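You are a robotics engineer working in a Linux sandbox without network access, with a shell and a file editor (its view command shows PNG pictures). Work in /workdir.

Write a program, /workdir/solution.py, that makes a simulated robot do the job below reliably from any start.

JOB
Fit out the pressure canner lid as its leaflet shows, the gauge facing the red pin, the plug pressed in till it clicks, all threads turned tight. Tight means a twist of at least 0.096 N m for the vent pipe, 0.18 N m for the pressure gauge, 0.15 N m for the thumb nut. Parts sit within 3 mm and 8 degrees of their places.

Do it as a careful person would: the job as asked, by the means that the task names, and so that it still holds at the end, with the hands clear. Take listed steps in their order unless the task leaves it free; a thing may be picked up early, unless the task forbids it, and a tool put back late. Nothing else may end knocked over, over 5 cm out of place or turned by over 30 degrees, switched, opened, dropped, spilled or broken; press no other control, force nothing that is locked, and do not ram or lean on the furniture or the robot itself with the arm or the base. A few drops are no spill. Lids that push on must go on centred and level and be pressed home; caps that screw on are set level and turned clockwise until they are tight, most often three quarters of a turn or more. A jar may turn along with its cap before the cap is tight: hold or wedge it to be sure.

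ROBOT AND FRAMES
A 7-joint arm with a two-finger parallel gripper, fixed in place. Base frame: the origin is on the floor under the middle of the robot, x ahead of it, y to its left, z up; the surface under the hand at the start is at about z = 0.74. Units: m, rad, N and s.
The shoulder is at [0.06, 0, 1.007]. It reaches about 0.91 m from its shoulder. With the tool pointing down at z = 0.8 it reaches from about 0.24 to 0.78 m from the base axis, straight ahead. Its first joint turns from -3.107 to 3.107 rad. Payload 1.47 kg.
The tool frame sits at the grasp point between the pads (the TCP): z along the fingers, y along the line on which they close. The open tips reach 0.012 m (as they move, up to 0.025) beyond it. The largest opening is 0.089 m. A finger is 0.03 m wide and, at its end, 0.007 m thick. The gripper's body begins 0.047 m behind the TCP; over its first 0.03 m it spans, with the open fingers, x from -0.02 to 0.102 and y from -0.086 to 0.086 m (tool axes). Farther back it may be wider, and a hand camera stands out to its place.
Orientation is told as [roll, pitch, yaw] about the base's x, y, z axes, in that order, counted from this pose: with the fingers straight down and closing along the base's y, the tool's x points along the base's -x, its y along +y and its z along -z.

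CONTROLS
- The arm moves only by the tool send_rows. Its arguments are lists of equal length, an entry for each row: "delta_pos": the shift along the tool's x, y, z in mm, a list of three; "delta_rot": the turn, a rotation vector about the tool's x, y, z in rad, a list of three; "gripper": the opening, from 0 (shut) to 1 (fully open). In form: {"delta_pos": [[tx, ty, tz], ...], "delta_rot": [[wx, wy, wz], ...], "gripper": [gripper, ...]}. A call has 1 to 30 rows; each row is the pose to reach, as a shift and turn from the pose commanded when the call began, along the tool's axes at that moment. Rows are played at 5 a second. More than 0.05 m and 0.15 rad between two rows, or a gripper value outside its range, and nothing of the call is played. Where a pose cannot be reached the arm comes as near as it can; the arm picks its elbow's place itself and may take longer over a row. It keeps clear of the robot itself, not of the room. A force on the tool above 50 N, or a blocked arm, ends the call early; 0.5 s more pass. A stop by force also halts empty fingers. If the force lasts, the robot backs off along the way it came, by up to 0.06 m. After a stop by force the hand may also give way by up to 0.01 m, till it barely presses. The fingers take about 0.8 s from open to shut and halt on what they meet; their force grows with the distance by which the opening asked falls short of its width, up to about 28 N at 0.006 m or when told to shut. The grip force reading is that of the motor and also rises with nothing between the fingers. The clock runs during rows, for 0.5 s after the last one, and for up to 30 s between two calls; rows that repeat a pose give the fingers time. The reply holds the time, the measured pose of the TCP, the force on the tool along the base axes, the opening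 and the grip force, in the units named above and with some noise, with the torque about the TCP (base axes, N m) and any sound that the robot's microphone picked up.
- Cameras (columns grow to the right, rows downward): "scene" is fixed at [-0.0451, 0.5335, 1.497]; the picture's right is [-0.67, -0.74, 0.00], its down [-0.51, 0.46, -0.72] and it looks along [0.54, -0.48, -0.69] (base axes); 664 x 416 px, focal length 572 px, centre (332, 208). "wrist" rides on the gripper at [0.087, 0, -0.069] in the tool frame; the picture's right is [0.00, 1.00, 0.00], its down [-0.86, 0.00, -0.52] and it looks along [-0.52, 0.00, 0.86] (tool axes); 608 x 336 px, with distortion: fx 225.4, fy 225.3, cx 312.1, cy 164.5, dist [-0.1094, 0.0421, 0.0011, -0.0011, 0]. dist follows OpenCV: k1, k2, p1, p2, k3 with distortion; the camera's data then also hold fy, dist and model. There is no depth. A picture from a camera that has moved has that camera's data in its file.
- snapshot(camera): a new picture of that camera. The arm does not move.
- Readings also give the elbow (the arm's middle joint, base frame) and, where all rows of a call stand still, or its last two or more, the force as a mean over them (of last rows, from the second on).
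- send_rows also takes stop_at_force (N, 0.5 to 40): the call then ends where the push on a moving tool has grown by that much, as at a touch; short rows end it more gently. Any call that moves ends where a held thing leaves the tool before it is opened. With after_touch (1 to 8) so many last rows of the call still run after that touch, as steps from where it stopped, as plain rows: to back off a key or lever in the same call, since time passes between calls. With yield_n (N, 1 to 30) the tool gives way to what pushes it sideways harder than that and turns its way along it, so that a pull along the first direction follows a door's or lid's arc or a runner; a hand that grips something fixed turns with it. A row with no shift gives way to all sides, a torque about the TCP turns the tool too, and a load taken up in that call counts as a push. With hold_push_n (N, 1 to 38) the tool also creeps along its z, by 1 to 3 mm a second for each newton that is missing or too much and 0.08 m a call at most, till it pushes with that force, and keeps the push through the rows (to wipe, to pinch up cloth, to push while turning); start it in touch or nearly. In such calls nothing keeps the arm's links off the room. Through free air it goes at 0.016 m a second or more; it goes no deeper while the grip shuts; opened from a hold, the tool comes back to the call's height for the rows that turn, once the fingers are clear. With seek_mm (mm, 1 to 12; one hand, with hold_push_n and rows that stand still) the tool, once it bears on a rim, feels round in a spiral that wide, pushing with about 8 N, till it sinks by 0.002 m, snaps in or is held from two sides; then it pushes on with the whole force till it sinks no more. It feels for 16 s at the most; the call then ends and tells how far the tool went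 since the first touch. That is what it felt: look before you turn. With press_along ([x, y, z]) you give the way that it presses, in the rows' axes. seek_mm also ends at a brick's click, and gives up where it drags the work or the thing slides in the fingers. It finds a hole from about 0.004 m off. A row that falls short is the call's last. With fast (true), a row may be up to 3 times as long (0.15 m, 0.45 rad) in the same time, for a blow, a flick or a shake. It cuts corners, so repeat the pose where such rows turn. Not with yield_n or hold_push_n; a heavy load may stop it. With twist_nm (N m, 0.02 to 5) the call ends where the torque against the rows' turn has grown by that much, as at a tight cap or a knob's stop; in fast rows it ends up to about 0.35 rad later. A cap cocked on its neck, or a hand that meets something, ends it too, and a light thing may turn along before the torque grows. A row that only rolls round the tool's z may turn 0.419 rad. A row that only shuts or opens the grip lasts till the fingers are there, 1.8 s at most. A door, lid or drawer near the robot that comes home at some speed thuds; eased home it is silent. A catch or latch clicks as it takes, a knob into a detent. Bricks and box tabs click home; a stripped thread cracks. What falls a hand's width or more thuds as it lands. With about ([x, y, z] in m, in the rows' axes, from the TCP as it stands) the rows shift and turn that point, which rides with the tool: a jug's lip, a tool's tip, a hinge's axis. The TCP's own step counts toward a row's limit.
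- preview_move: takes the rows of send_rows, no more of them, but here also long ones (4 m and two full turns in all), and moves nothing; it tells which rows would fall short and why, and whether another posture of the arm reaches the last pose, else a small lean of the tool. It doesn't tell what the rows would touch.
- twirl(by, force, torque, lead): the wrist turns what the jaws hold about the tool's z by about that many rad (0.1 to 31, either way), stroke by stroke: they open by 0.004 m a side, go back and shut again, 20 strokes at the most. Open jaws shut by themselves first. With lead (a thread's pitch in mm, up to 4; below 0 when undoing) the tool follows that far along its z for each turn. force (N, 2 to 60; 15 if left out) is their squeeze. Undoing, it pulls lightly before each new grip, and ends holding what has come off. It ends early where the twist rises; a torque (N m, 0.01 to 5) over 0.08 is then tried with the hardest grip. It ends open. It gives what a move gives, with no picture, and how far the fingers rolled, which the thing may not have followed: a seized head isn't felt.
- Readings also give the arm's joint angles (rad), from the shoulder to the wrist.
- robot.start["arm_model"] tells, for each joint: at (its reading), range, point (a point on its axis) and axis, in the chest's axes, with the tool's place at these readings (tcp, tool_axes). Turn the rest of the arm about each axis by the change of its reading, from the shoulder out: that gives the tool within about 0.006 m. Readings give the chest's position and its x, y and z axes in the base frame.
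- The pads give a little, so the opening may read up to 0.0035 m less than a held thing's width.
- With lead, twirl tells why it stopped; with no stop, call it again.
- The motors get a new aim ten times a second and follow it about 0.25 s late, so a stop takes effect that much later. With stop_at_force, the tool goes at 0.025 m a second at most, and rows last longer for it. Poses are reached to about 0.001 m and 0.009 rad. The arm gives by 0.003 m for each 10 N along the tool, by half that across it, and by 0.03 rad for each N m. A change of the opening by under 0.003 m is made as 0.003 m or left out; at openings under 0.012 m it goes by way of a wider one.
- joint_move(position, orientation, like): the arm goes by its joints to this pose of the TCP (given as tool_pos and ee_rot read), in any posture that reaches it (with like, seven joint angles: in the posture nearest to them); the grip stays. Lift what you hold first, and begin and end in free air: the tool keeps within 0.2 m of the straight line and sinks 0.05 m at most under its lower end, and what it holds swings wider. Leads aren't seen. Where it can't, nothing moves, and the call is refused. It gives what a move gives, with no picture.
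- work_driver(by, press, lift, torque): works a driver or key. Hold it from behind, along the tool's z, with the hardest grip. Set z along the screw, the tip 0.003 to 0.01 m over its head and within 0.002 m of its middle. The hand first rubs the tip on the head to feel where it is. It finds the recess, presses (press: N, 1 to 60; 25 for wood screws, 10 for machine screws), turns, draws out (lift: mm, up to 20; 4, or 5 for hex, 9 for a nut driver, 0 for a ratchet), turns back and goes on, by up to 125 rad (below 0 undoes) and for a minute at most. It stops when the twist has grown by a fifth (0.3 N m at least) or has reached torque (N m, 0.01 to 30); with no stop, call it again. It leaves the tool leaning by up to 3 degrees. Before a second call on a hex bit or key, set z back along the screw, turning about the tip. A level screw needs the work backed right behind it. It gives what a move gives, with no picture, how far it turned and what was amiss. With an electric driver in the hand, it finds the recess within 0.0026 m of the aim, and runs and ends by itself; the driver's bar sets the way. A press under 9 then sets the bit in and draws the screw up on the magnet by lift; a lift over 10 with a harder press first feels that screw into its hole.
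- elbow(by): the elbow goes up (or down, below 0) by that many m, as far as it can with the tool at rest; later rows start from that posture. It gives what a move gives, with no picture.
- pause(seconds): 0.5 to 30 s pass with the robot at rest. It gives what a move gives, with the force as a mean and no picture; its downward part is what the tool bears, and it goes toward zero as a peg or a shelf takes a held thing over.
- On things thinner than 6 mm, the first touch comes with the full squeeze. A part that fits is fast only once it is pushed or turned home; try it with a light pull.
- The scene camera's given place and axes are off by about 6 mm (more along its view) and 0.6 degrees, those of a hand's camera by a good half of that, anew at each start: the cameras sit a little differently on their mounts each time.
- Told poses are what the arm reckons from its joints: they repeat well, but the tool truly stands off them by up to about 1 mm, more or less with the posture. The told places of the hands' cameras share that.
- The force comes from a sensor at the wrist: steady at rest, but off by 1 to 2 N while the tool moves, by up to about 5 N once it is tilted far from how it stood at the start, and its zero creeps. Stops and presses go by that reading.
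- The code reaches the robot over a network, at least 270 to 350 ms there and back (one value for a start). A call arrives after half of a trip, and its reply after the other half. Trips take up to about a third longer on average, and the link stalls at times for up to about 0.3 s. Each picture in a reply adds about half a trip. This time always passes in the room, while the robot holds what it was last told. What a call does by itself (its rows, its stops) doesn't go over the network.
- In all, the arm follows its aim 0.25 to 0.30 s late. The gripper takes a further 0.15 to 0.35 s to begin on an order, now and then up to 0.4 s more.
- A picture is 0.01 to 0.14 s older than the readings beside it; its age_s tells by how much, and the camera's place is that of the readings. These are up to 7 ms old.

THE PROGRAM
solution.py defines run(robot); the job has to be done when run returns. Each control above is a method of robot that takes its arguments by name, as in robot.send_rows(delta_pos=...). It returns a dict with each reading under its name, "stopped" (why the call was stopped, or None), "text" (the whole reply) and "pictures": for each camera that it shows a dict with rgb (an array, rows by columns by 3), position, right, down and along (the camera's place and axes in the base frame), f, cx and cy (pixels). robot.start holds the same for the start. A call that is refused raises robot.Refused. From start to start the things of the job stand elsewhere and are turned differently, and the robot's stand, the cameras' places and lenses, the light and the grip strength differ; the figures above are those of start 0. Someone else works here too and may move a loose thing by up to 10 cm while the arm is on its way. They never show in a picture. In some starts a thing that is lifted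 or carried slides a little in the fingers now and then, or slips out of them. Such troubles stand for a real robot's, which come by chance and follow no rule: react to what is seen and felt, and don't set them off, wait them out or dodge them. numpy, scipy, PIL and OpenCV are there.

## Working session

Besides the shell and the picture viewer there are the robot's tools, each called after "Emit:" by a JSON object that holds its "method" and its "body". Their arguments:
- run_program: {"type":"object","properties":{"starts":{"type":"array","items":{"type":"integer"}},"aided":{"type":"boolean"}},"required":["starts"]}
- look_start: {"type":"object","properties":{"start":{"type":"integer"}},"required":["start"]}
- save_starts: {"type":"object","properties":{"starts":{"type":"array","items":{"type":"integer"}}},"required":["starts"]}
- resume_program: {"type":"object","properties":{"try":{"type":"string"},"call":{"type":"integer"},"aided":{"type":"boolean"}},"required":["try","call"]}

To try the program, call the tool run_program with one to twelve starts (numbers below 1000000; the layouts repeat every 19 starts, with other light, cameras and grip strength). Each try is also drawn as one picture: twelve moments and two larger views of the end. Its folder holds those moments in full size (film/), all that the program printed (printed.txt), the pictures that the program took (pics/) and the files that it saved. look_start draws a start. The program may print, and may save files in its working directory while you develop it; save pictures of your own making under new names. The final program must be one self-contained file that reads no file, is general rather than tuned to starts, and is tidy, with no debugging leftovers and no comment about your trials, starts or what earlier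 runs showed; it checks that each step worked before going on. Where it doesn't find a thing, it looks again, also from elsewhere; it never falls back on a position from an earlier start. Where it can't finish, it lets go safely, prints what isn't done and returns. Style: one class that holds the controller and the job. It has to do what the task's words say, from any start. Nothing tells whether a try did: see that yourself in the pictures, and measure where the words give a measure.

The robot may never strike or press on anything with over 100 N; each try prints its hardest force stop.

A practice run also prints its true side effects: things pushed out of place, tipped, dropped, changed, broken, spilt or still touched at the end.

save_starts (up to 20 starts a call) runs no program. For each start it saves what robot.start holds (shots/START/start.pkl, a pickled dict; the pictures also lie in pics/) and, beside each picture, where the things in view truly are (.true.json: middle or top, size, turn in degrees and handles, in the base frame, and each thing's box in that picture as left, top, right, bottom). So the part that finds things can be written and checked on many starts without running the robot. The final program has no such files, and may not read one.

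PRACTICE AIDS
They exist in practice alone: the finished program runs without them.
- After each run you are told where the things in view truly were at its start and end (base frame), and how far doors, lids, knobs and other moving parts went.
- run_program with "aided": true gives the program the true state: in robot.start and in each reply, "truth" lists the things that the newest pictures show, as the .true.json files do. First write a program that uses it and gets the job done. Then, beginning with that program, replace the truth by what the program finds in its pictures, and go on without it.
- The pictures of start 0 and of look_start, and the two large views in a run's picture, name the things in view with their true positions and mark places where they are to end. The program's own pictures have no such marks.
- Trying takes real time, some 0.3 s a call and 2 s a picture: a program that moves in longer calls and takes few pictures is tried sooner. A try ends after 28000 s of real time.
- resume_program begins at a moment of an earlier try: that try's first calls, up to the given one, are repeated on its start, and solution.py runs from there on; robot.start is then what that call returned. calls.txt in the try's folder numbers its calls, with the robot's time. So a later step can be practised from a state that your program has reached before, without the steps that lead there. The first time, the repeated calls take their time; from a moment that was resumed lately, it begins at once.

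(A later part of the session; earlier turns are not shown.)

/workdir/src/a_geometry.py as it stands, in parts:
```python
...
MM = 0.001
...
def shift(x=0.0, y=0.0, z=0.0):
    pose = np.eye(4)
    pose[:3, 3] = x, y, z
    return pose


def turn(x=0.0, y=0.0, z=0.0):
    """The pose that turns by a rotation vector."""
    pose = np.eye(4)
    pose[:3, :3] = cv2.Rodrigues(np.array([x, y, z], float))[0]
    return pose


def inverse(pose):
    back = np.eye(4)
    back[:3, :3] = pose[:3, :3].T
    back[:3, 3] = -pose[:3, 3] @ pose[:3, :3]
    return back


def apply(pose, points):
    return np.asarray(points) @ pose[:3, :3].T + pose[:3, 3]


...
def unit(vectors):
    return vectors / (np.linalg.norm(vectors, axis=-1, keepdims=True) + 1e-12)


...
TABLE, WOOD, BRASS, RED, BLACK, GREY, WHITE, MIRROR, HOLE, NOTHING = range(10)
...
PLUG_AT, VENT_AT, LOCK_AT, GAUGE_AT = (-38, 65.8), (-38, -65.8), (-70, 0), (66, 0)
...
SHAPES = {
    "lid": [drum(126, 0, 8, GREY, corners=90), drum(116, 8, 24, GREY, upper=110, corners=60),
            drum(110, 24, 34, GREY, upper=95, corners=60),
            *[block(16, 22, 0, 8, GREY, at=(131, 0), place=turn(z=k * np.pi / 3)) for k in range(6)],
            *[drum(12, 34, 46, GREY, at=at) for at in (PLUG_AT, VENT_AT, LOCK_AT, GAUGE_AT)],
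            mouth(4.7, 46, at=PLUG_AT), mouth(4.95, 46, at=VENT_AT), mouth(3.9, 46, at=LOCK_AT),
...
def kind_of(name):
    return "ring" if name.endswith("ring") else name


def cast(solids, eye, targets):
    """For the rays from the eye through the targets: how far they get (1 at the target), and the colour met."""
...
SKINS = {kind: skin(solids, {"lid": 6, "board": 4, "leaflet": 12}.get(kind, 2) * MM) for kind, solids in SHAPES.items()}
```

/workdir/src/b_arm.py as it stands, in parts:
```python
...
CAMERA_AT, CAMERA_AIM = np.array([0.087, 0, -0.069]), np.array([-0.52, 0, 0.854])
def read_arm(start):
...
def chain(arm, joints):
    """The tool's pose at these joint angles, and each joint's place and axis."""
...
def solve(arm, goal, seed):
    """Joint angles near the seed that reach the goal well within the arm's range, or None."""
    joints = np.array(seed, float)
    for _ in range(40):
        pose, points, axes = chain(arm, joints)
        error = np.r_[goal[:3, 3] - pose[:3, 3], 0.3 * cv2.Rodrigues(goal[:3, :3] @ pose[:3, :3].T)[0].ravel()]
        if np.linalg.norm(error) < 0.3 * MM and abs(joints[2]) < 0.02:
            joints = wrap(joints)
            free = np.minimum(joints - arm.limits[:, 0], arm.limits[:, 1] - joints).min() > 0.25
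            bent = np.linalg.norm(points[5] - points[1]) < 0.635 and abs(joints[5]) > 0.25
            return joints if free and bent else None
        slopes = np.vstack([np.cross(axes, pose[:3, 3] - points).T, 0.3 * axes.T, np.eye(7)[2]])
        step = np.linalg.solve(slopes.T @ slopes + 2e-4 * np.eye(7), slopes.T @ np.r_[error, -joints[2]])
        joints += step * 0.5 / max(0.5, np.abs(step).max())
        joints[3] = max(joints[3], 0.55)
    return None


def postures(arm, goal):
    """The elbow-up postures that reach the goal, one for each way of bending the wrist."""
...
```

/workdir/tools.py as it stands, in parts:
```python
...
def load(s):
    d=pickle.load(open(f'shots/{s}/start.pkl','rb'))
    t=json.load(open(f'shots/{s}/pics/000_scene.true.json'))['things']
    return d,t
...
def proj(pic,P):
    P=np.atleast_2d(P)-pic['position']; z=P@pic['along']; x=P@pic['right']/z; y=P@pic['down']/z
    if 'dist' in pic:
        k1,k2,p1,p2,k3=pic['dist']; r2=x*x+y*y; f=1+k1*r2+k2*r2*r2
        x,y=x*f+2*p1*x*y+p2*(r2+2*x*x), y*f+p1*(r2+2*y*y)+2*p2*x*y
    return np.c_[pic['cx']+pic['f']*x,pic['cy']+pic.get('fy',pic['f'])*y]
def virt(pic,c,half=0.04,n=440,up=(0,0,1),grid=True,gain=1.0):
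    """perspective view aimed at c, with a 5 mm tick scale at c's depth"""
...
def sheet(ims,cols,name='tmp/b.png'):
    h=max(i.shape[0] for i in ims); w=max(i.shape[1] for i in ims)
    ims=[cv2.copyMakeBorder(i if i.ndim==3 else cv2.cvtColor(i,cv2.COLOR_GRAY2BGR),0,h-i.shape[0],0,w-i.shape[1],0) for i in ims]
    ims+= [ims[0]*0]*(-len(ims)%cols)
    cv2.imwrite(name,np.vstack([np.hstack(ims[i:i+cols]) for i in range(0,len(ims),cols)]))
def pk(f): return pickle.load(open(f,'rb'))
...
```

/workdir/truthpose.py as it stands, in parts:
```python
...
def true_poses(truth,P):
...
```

```bash
cd /workdir && cat > dv.py <<'E'
from tools import *
import time,sys,os
for f in ('src/a_geometry','src/b_arm','src/c_vision','truthpose'):
    if os.path.exists(f+'.py'): exec(open(f+'.py').read())
np.set_printoptions(suppress=True,linewidth=200,precision=3)
def rundir(s): return glob.glob(f'runs/01[456]_start{s}')[0]
E
python3 - <<'E'
from dv import *
for s in (115,117,103,116,118):
    r=rundir(s); arm=read_arm(pk(r+'/start.pkl')); V=[pk(f) for f in sorted(glob.glob(r+'/v_*'))]; P={}
    for v in V[:5]: true_poses(v['truth'],P)
    print(s,[l[:150] for l in open(r+'/calls.txt').read().split('\n') if 'joint_move' in l][-2:])
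    for a,b in zip(V[-3:],V[-2:]):
        print(a['joints'],b['joints'])
        print('   wrist',[np.round(apply(inverse(P['lid']),chain(arm,q)[1][5])*1000).astype(int).tolist() for q in np.linspace(a['joints'],b['joints'],7)])
E
```

```text
115 ['92 143.2 s joint_move', '95 147.4 s joint_move']
[ 1.182  0.524 -0.009  1.792  0.365  0.824  1.45 ] [ 1.758  1.34  -1.265  2.265  0.059 -1.257  1.201]
   wrist [[-133, 185, 319], [-134, 144, 236], [-147, 95, 174], [-167, 42, 139], [-186, -8, 132], [-203, -48, 151], [-217, -71, 190]]
[ 1.758  1.34  -1.265  2.265  0.059 -1.257  1.201] [ 0.813  0.091 -0.021  2.286  0.012 -0.735 -0.005]
   wrist [[-217, -71, 190], [-227, -78, 161], [-228, -67, 154], [-220, -48, 174], [-211, -30, 220], [-209, -15, 285], [-221, 0, 361]]
117 ['93 136.9 s joint_move', '96 141.7 s joint_move']
[ 1.248  0.656 -0.003  1.592  0.34   0.871  1.55 ] [ 2.026  1.391 -1.304  2.475  0.133 -1.22   1.272]
   wrist [[-63, 186, 313], [-80, 153, 213], [-108, 104, 143], [-138, 47, 109], [-166, -8, 111], [-191, -50, 144], [-218, -73, 195]]
[ 2.026  1.391 -1.304  2.475  0.133 -1.22   1.272] [ 1.094 -0.044 -0.105  2.44   0.295 -0.778 -0.206]
   wrist [[-218, -73, 195], [-226, -76, 163], [-227, -60, 153], [-220, -34, 170], [-210, -11, 216], [-207, 4, 284], [-221, 14, 363]]
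103 ['97 160.6 s joint_move', '100 165.4 s joint_move']
[1.182 0.473 0.005 1.922 0.379 0.745 1.433] [ 1.827  1.299 -1.246  2.447  0.087 -1.363  1.166]
   wrist [[-110, 181, 305], [-117, 141, 223], [-136, 94, 163], [-159, 42, 130], [-182, -7, 125], [-202, -47, 146], [-219, -70, 187]]
[ 1.827  1.299 -1.246  2.447  0.087 -1.363  1.166] [ 0.899 -0.065 -0.103  2.466  0.016 -0.759 -0.017]
   wrist [[-219, -70, 187], [-227, -70, 162], [-226, -55, 159], [-217, -36, 181], [-208, -19, 227], [-207, -8, 290], [-221, 1, 362]]
116 ['95 157.0 s joint_move', '98 161.4 s joint_move']
[ 1.227  0.33   0.019  2.072 -0.005  0.745 -0.328] [-0.283  1.241  1.189  2.285 -0.129 -1.164 -1.056]
   wrist [[-205, 240, 326], [-196, 208, 255], [-199, 176, 198], [-209, 149, 161], [-218, 127, 146], [-220, 102, 153], [-219, 66, 181]]
[-0.283  1.241  1.189  2.285 -0.129 -1.164 -1.056] [ 0.621  0.099  0.     2.269 -0.243 -0.738  0.168]
   wrist [[-219, 66, 181], [-224, 66, 158], [-223, 51, 158], [-217, 31, 182], [-210, 13, 228], [-209, -1, 291], [-222, -13, 362]]
118 ['90 141.9 s joint_move', '93 146.7 s joint_move']
[ 0.506  0.433 -0.005  2.002  0.407  0.613  1.749] [ 0.536  0.487  0.021  1.876 -0.023  0.778 -1.002]
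   wrist [[-29, 207, 301], [-26, 213, 303], [-24, 218, 305], [-22, 224, 306], [-21, 230, 308], [-19, 236, 310], [-17, 241, 312]]
[ 0.536  0.487  0.021  1.876 -0.023  0.778 -1.002] [ 0.08  -0.494  0.009  2.852  0.133 -0.721 -0.091]
   wrist [[-17, 241, 312], [-35, 191, 339], [-62, 143, 359], [-95, 100, 372], [-135, 62, 376], [-177, 32, 373], [-222, 8, 362]]
```

```bash
cd /workdir && python3 - <<'E'
from dv import *
for s in range(100,119):
    r=rundir(s); arm=read_arm(pk(r+'/start.pkl'))
    for f in sorted(glob.glob(r+'/v_*')):
        v=pk(f)
        if abs(v['joints'][2])>0.25: print(s,f.split('/')[-1],v['joints'],postures(arm,v['tool']), np.round(chain(arm,v['joints'])[1][5]-arm.points[0],2))
E
grep -n -B1 -A1 -i refus runs/015_start102/calls.txt | head
```

```text
103 v_031_wall.pkl [ 1.827  1.299 -1.246  2.447  0.087 -1.363  1.166] [] [ 0.28  0.18 -0.08]
106 v_000_first.pkl [ 1.328  0.005 -0.298  1.955  0.002  1.182 -1.583] [array([ 1.03 ,  0.003, -0.   ,  1.956,  0.   ,  1.181, -1.581])] [0.21 0.34 0.23]
106 v_021_washer.pkl [ 0.899  0.021  0.304  2.513 -0.017  0.604 -0.874] [array([ 1.203,  0.02 , -0.   ,  2.514, -0.005,  0.603, -0.883])] [0.11 0.3  0.06]
115 v_030_wall.pkl [ 1.758  1.34  -1.265  2.265  0.059 -1.257  1.201] [array([ 0.792,  0.68 , -0.   ,  2.255,  0.006, -1.291,  0.003])] [ 0.31  0.22 -0.08]
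116 v_031_wall.pkl [-0.283  1.241  1.189  2.285 -0.129 -1.164 -1.056] [array([ 0.65 ,  0.686, -0.   ,  2.242, -0.143, -1.286,  0.032])] [ 0.25  0.28 -0.09]
117 v_030_wall.pkl [ 2.026  1.391 -1.304  2.475  0.133 -1.22   1.272] [array([ 0.952,  0.621, -0.   ,  2.418,  0.167, -1.398, -0.016])] [ 0.24  0.22 -0.07]
```

```bash
cd /workdir
sed -i 's/and abs(joints\[5\]) > 0.25/and joints[5] > 0.25/' src/b_arm.py
python3 - <<'E'
from dv import *
ims=[]
for s,i in ((101,1),(101,2),(114,2),(110,3)):
    v=pk(sorted(glob.glob(rundir(s)+'/v_*lid*'))[i]); P=true_poses(v['truth'],{}); L=P['lid']
    for at,z in ((PLUG_AT,46),(VENT_AT,46),(LOCK_AT,46),(GAUGE_AT,48),((0,0),50)):
        ims.append(virt(v['pic'],apply(L,np.array([*at,z])*MM),0.022 if z<50 else 0.035,330,gain=1.2))
sheet(ims,5)
E
```

```text
(no output)
```

View /workdir/tmp/b.png

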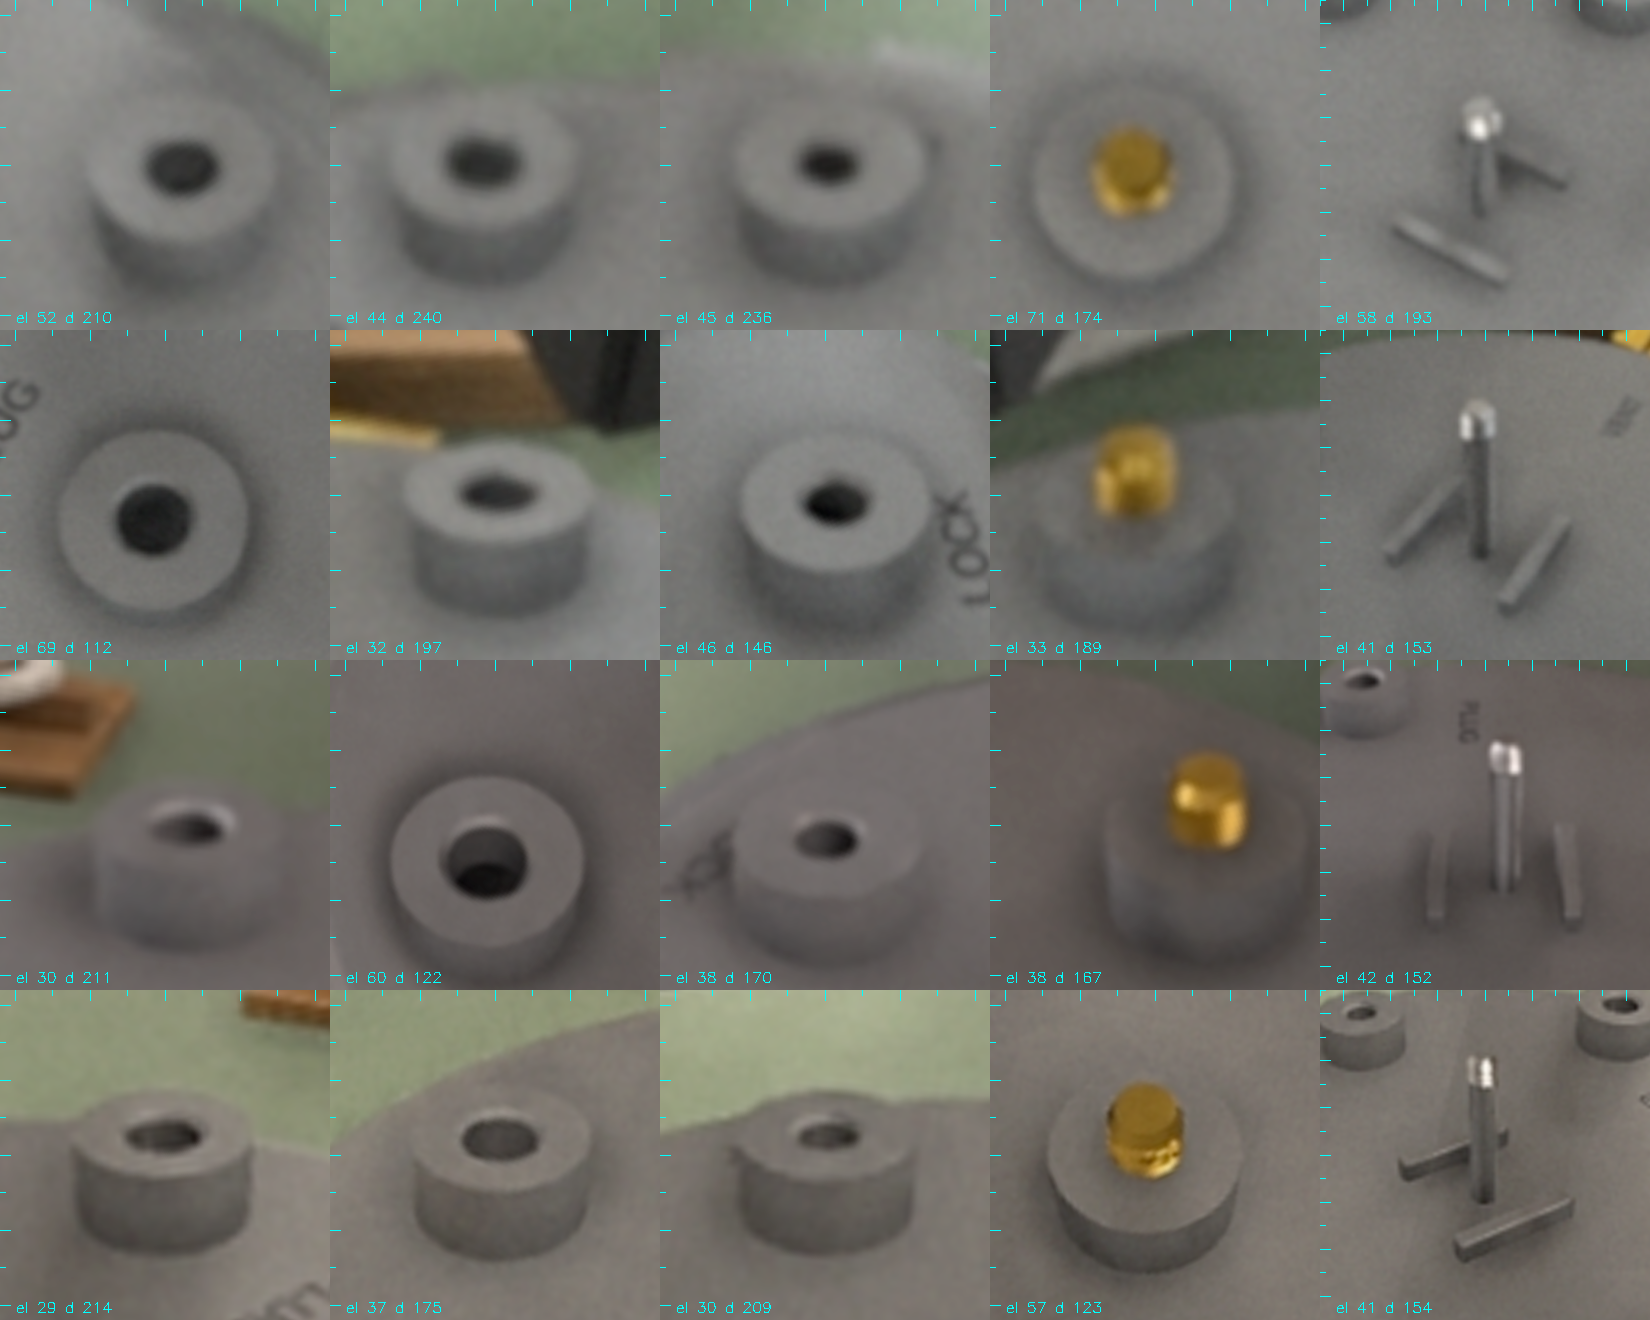

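```bash
cd /workdir && python3 - <<'E'
from dv import *
ims=[]
for name,half in (('washer',.036),('regulator',.03),('first_ring',.03),('gauge',.045)):
  for s,i in ((101,0),(110,1),(114,0),(105,1),(111,0),(106,1)):
    v=pk(sorted(glob.glob(rundir(s)+f'/v_*_{name}.pkl'))[i]); 
    c=apply(v['tool'],CAMERA_AT+0.15*CAMERA_AIM)
    ims.append(virt(v['pic'],c,half,290,gain=1.2))
sheet(ims,6)
E
```

```text
(no output)
```

View /workdir/tmp/b.png

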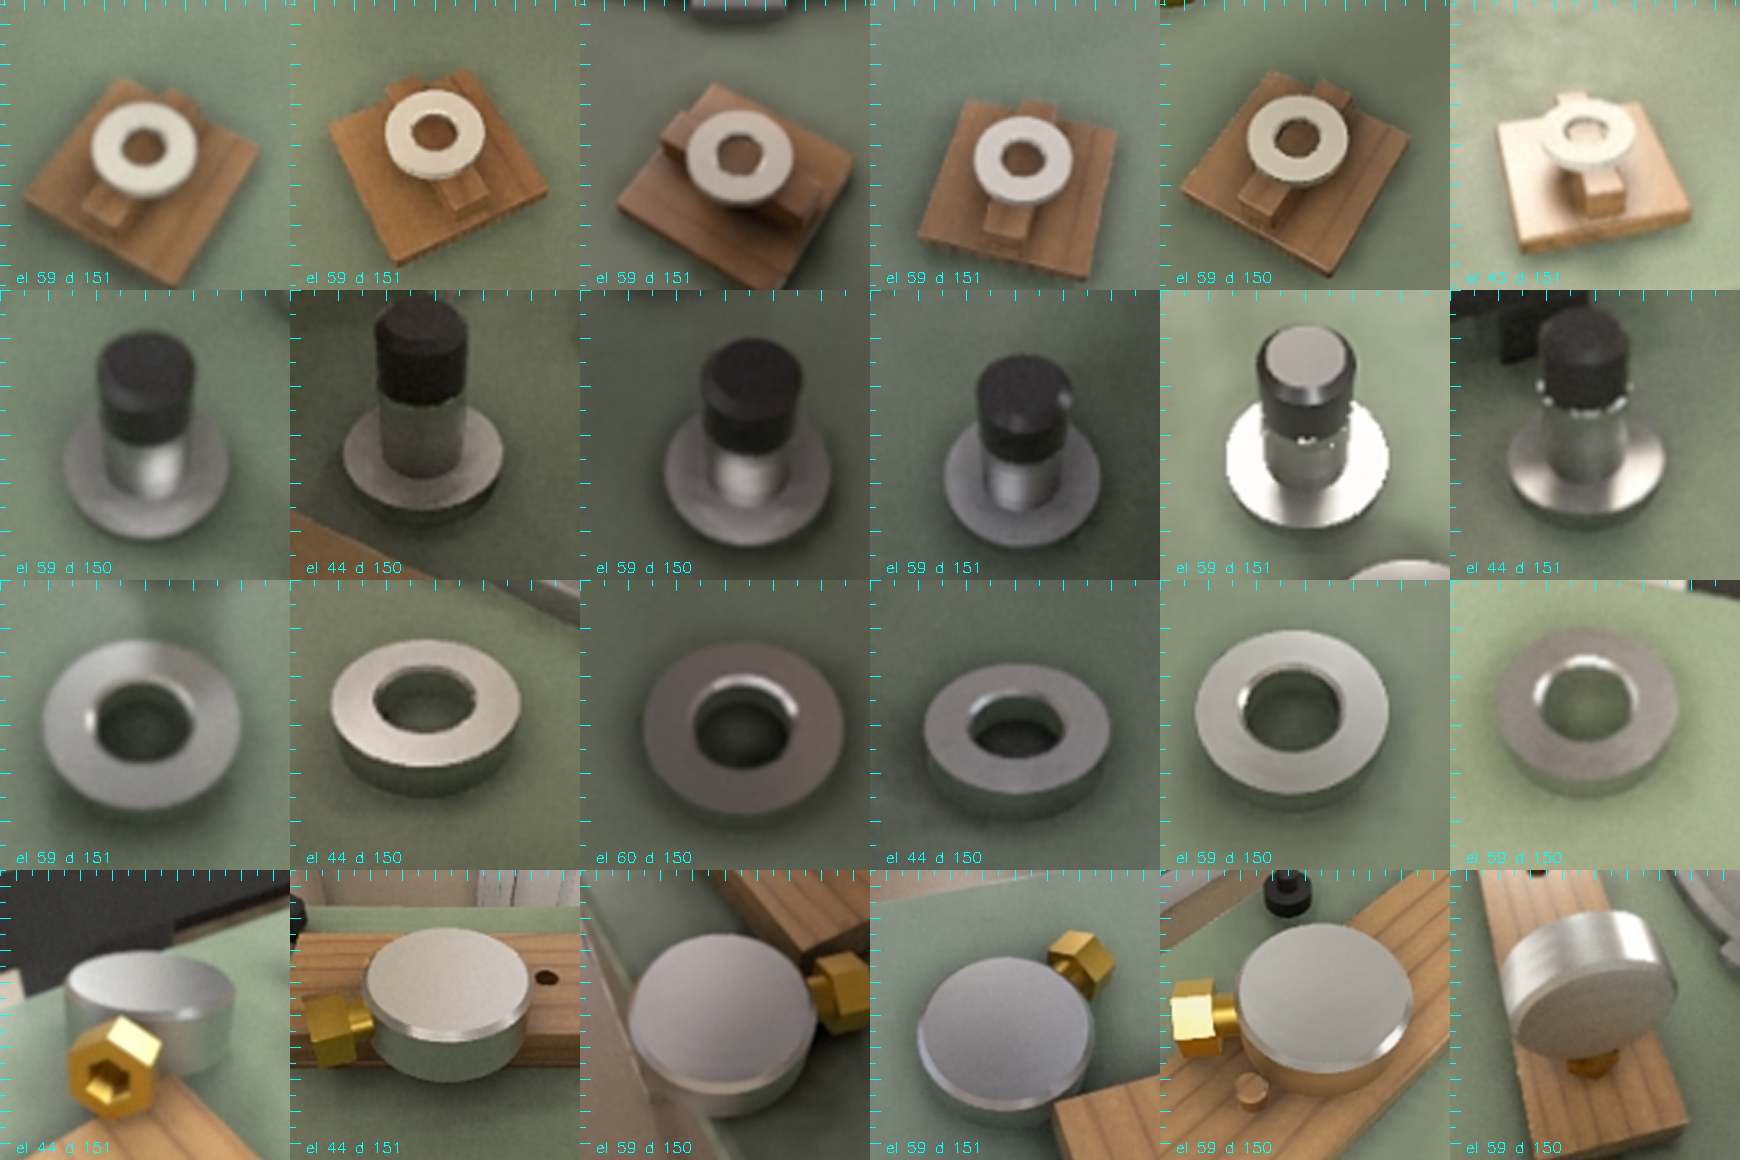

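```bash
cd /workdir && cat > t3.py <<'E'
from dv import *
from scipy.ndimage import map_coordinates
# bundle adjustment on hole centres only, to get reference calibrations and lid geometry
def circ(c,r,a): return np.c_[c[0]+r*np.cos(a),c[1]+r*np.sin(a),c[2]+0*a]
def calp(pic,c):
    B=np.c_[pic['right'],pic['down'],pic['along']]; q=dict(pic)
    q['position']=pic['position']+B@c[3:6]/1000; B=B@cv2.Rodrigues(c[:3]/100)[0]
    q['right'],q['down'],q['along']=B.T; return q
def measure(pic,g,L,c,r,rng):
    a=np.linspace(0,2*np.pi,20,endpoint=False); W=lambda p: proj(pic,apply(L,p*MM))
    uv=W(circ(c,r,a)); t=W(circ(c,r,a+0.01))-uv; n=unit(np.c_[t[:,1],-t[:,0]]); n*=np.sign(((W(circ(c,r*1.05,a))-uv)*n).sum(1))[:,None]
    s=np.arange(-rng,rng+.01,0.25); S=uv[:,None]+s[None,:,None]*n[:,None]
    pr=map_coordinates(g,[S[...,1],S[...,0]],order=1,mode='nearest'); d=np.gradient(pr,axis=1)
    w=np.maximum(d-0.5*d.max(1,keepdims=True),0); o=(w*s).sum(1)/(w.sum(1)+1e-9)
    e=unit(pic['position']-apply(L,c*MM))
    ok=(d.max(1)>0.5)&(uv[:,0]>60)&(uv[:,0]<548)&(uv[:,1]>8)&(uv[:,1]<np.where(abs(uv[:,0]-312)<70,320,195))&(e[2]>0.55)&(np.linalg.norm(pic['position']-apply(L,c*MM))<0.33)
    return a[ok],(uv+o[:,None]*n)[ok],n[ok]
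if __name__=='__main__':
  out={}
  for s in range(100,119):
    V=[pk(f) for f in sorted(glob.glob(rundir(s)+'/v_*')) if 'wall' not in f]; P={}
    for v in V[:5]: true_poses(v['truth'],P)
    G=[cv2.GaussianBlur(v['pic']['rgb'].astype(np.float32).mean(2),(0,0),0.6) for v in V]
    H=np.array([[-38,65.8,45.2,4.7],[-38,-65.8,45.6,4.95],[-70,0,45.2,3.9]])
    x=np.zeros(6+3+3)
    Lx=lambda x:P['lid']@shift(x[6]*MM,x[7]*MM)@turn(z=x[8]/100)
    for it,rng in enumerate((7,6,4,3,2,2)):
        M=[(i,k)+measure(calp(v['pic'],x),G[i],Lx(x),H[k,:3],H[k,3]+x[9+k],rng) for i,v in enumerate(V) for k in range(3)]
        M=[m for m in M if len(m[2])>12]
        def res(x):
            Q=[calp(v['pic'],x) for v in V]; L=Lx(x)
            return np.concatenate([((proj(Q[i],apply(L,circ(H[k,:3],H[k,3]+x[9+k],a)*MM))-uv)*n).sum(1) for i,k,a,uv,n in M]+[x[9:]*(30 if it<3 else 0.1),x[:6]*0.1])
        r=least_squares(res,x,loss='soft_l1',f_scale=0.3); x=r.x
    print(s,np.round(x,2),len(M),'%.2f'%np.median(np.abs(r.fun))); out[s]=(x[:6],Lx(x))
  pickle.dump(out,open('tmp/cals.pkl','wb'))
E
time python3 t3.py
```

```text
100 [-0.63 -0.52  0.19  0.29  1.67 -2.54  1.21 -0.4  -0.09  0.07  0.09  0.06] 13 0.15
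101 [ 0.12  0.58  0.23 -1.54  1.    5.72  0.68  0.03  0.06  0.15 -0.22 -0.12] 11 0.22
102 [-0.92 -0.81 -0.28  0.49  1.05 -3.2  -0.09 -0.53 -0.06  0.2   0.12  0.09] 12 0.15
103 [ 0.5  -0.29 -0.34  2.38 -2.68  0.27 -0.64  0.45 -0.04  0.01  0.13  0.09] 13 0.23
104 [-0.01  0.09 -0.15  1.87  2.06  0.35  0.65 -1.13 -0.38  0.36  0.15  0.09] 13 0.24
105 [ 0.08 -0.15 -0.49  1.49  3.02 -2.84  0.51  0.33  0.13 -0.01  0.11  0.06] 14 0.15
106 [-0.51 -0.64 -0.86 -0.58 -3.26 -5.26 -0.6   0.87 -0.14 -0.05  0.04  0.05] 14 0.25
107 [-0.29 -1.16 -0.74  1.03 -1.89  2.84  0.51 -0.72 -0.12  0.27  0.19  0.22] 13 0.21
108 [-0.19  0.23  0.21  3.06  1.39  4.08  0.35 -0.03 -0.01  0.32  0.17  0.05] 13 0.18
109 [ 0.44 -0.18  0.4   0.05 -1.41 -4.12  0.83 -0.65 -0.16  0.21  0.21  0.09] 14 0.18
110 [ 0.64  0.37 -0.1  -1.94 -2.03 -0.96  0.97  0.69  0.14  0.29  0.1   0.19] 13 0.19
111 [ 0.06  0.68 -0.41 -1.73 -0.43  3.46 -0.83 -0.65 -0.16  0.17  0.28  0.24] 13 0.18
112 [ 0.29  0.53 -0.22 -0.87  1.59  4.05 -0.91  0.25  0.41  0.25  0.15  0.11] 13 0.21
113 [-0.44  0.44 -0.01  2.87  4.75 -1.49  0.36  0.75  0.03  0.21  0.26  0.22] 14 0.17
114 [-0.36  0.33 -0.26  3.77  1.8   8.01 -0.38  0.79 -0.06  0.03  0.16  0.09] 13 0.26
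115 [ 0.09  0.58 -0.32 -3.13 -3.56 -5.43 -1.49 -0.24 -0.27 -0.09 -0.01  0.07] 15 0.23
116 [ 0.48  0.65  0.09  0.31  1.52  0.62 -0.48  0.11 -0.23  0.17  0.2   0.24] 14 0.27
117 [ 0.38 -0.24 -1.09 -3.29 -0.94 -2.98 -1.3   0.05  0.07  0.26  0.21  0.22] 12 0.16
118 [-0.01 -0.25  0.48  3.09  2.79  1.01  0.93 -0.12  0.05 -0.01 -0.06 -0.06] 10 0.19
real	0m20.083s
user	0m19.164s
sys	0m0.297s
```

```bash
cd /workdir && cat > t4.py <<'E'
from t3 import *
cals=pk('tmp/cals.pkl'); rng=np.random.default_rng(0)
def rays(pic):
    g=np.stack(np.meshgrid(np.arange(608.),np.arange(336.)),-1).reshape(-1,1,2)
    K=np.array([[pic['f'],0,pic['cx']],[0,pic['fy'],pic['cy']],[0,0,1]])
    return np.c_[cv2.undistortPoints(g,K,np.array(pic['dist']))[:,0],np.ones(len(g))].reshape(336,608,3)
D=[]
for s in range(100,119):
    fs=[f for f in sorted(glob.glob(rundir(s)+'/v_*')) if 'wall' not in f]; R=None; P={}; S=[]
    for f in fs:
        v=pk(f); pic=calp(v['pic'],cals[s][0]); R=rays(pic) if R is None else R
        true_poses(v['truth'],P)
        if 'first' in f[-12:] and 'ring' not in f: continue
        P['lid']=cals[s][1]
        W=(R[::2,::2]@np.array([pic['right'],pic['down'],pic['along']])); sh=W.shape[:2]; W=W.reshape(-1,3); eye=pic['position']
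        t=(0.74-eye[2])/np.minimum(W[:,2],-1e-6); q=apply(inverse(P['lid']),eye+t[:,None]*W)
        depth=t.copy(); lab=np.where((abs(q[:,0]-0.04)<0.24)&(q[:,1]>-0.26)&(q[:,1]<0.28)&(t*np.linalg.norm(W,axis=1)<0.4),TABLE,-1); who=np.zeros(len(W),int)
        for j,(n,p) in enumerate(P.items()):
            sk=apply(p,SKINS[kind_of(n)]); c=sk.mean(0); rad=np.linalg.norm(sk-c,axis=1).max()
            m=np.flatnonzero(np.linalg.norm(np.cross(unit(W),c-eye),axis=1)<rad)
            if not len(m): continue
            d,col=cast(SHAPES[kind_of(n)],apply(inverse(p),eye),apply(inverse(p),eye+W[m])); h=d<depth[m]
            col=np.where(col==NOTHING,-1,col)
            if n=='leaflet': col[:]=-1
            if n=='lid': col=np.where(col==GREY,10,col)
            depth[m[h]]=d[h]; lab[m[h]]=col[h]
        lab=lab.reshape(sh); lab[95:,:125]=-1; lab[95:,185:]=-1
        im=cv2.GaussianBlur(v['pic']['rgb'].astype(np.float32),(0,0),0.8)[::2,::2]
        lt=np.median(im[lab==TABLE].mean(1)) if (lab==TABLE).sum()>100 else None
        if lt is None: continue
        for k in range(11):
            m=cv2.erode((lab==k).astype(np.uint8),np.ones((3,3)))>0
            px=im[m]
            if len(px): px=px[rng.choice(len(px),min(len(px),60),replace=False)]; S.append(np.c_[px,np.full(len(px),lt),np.full(len(px),k),np.full(len(px),s)])
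    D.append(np.vstack(S))
np.save('tmp/colours.npy',np.vstack(D))
E
time python3 t4.py && cat > t5.py <<'E'
from dv import *
D=np.load('tmp/colours.npy'); F=[]
for s in range(100,119):
    d=D[D[:,5]==s]; g=np.median(d[d[:,4]==10,:3]/d[d[:,4]==10,:3].mean(1,keepdims=True),axis=0)
    c=d[:,:3]/g; l=np.log(c+10); f=np.c_[l[:,0]-l[:,1],l[:,2]-l[:,1],np.log((c.mean(1)+10)/(d[:,3]+10)),d[:,4]]; F.append(f)
    print(s,g,np.median(f[d[:,4]==0,:2],0),np.percentile(d[:,3],[10,90]).round())
F=np.vstack(F); np.save('tmp/feat.npy',F)
cols={0:(0,200,0),1:(40,100,200),2:(0,220,255),3:(0,0,255),4:(255,0,255),5:(255,150,0),6:(255,255,255),8:(255,255,0),10:(128,128,128)}
ims=[np.zeros((600,600,3),np.uint8) for i in range(2)]
rng=np.random.default_rng(0)
for k,c in cols.items():
    f=F[F[:,3]==k]; print(k,len(f),np.percentile(f[:,:3],[5,25,50,75,95],axis=0).T.round(2).tolist()); f=f[rng.choice(len(f),2500)]
    for im,x,y in ((ims[0],200+f[:,0]*350,120-f[:,1]*300),(ims[1],200+f[:,0]*350,280-f[:,2]*200)):
        im[np.clip(y,0,599).astype(int),np.clip(x,0,599).astype(int)]=c
sheet([cv2.resize(i,None,fx=1.4,fy=1.4,interpolation=0) for i in ims],2)
E
python3 t5.py
```

```text
100 [1.011 1.025 0.964] [-0.109 -0.158] [66. 91.]
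101 [1.019 1.01  0.971] [-0.116 -0.16 ] [ 81. 125.]
102 [1.009 1.01  0.98 ] [-0.111 -0.159] [ 80. 121.]
103 [1.047 0.99  0.962] [-0.118 -0.15 ] [ 70. 123.]
104 [0.965 1.005 1.03 ] [-0.107 -0.157] [ 99. 178.]
105 [1.004 0.984 1.011] [-0.107 -0.164] [ 69. 104.]
106 [1.057 1.01  0.933] [-0.108 -0.153] [ 82. 166.]
107 [0.97  1.007 1.023] [-0.112 -0.161] [ 93. 131.]
108 [1.107 0.981 0.912] [-0.098 -0.16 ] [ 81. 131.]
109 [1.008 0.99  1.001] [-0.108 -0.162] [ 61. 136.]
110 [1.071 1.004 0.923] [-0.102 -0.164] [ 61. 128.]
111 [1.043 1.012 0.943] [-0.112 -0.148] [ 91. 138.]
112 [1.032 1.007 0.959] [-0.109 -0.161] [ 85. 182.]
113 [1.01  0.999 0.99 ] [-0.103 -0.158] [ 68. 131.]
114 [1.06  0.984 0.957] [-0.11  -0.157] [ 63. 101.]
115 [1.    0.991 1.009] [-0.112 -0.166] [ 66. 131.]
116 [1.027 0.998 0.975] [-0.105 -0.159] [ 99. 168.]
117 [1.03  1.025 0.945] [-0.112 -0.161] [ 57. 134.]
118 [1.018 1.002 0.979] [-0.105 -0.165] [ 74. 146.]
0 33600 [[-0.13, -0.12, -0.11, -0.1, -0.06], [-0.19, -0.17, -0.16, -0.14, -0.1], [-0.39, -0.11, 0.0, 0.09, 0.29]]
1 27754 [[0.12, 0.22, 0.26, 0.29, 0.33], [-0.47, -0.4, -0.35, -0.28, -0.12], [-0.76, -0.31, -0.05, 0.17, 0.43]]
2 23946 [[0.07, 0.19, 0.24, 0.27, 0.34], [-1.28, -1.06, -0.97, -0.86, -0.51], [-0.9, -0.51, -0.21, 0.05, 0.47]]
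3 5592 [[0.6, 0.85, 0.98, 1.07, 1.17], [-0.23, -0.15, -0.09, -0.06, -0.02], [-0.82, -0.43, -0.21, -0.04, 0.21]]
4 23337 [[-0.08, -0.02, 0.01, 0.03, 0.07], [-0.16, -0.07, -0.02, 0.01, 0.03], [-1.47, -1.1, -0.85, -0.64, -0.31]]
5 24620 [[-0.03, -0.0, 0.01, 0.03, 0.06], [-0.08, -0.03, -0.01, 0.0, 0.03], [-0.22, 0.04, 0.25, 0.44, 0.78]]
6 7246 [[-0.01, 0.02, 0.03, 0.03, 0.05], [-0.1, -0.07, -0.06, -0.05, -0.03], [0.18, 0.47, 0.56, 0.65, 0.78]]
8 3240 [[-0.04, -0.02, -0.01, 0.01, 0.03], [-0.03, -0.0, 0.01, 0.03, 0.05], [-1.77, -1.44, -1.16, -0.84, -0.4]]
10 30585 [[-0.02, -0.01, -0.0, 0.01, 0.02], [-0.03, -0.01, 0.0, 0.01, 0.02], [-0.38, -0.09, 0.07, 0.21, 0.44]]
real	1m19.583s
user	2m24.641s
sys	0m1.766s
```

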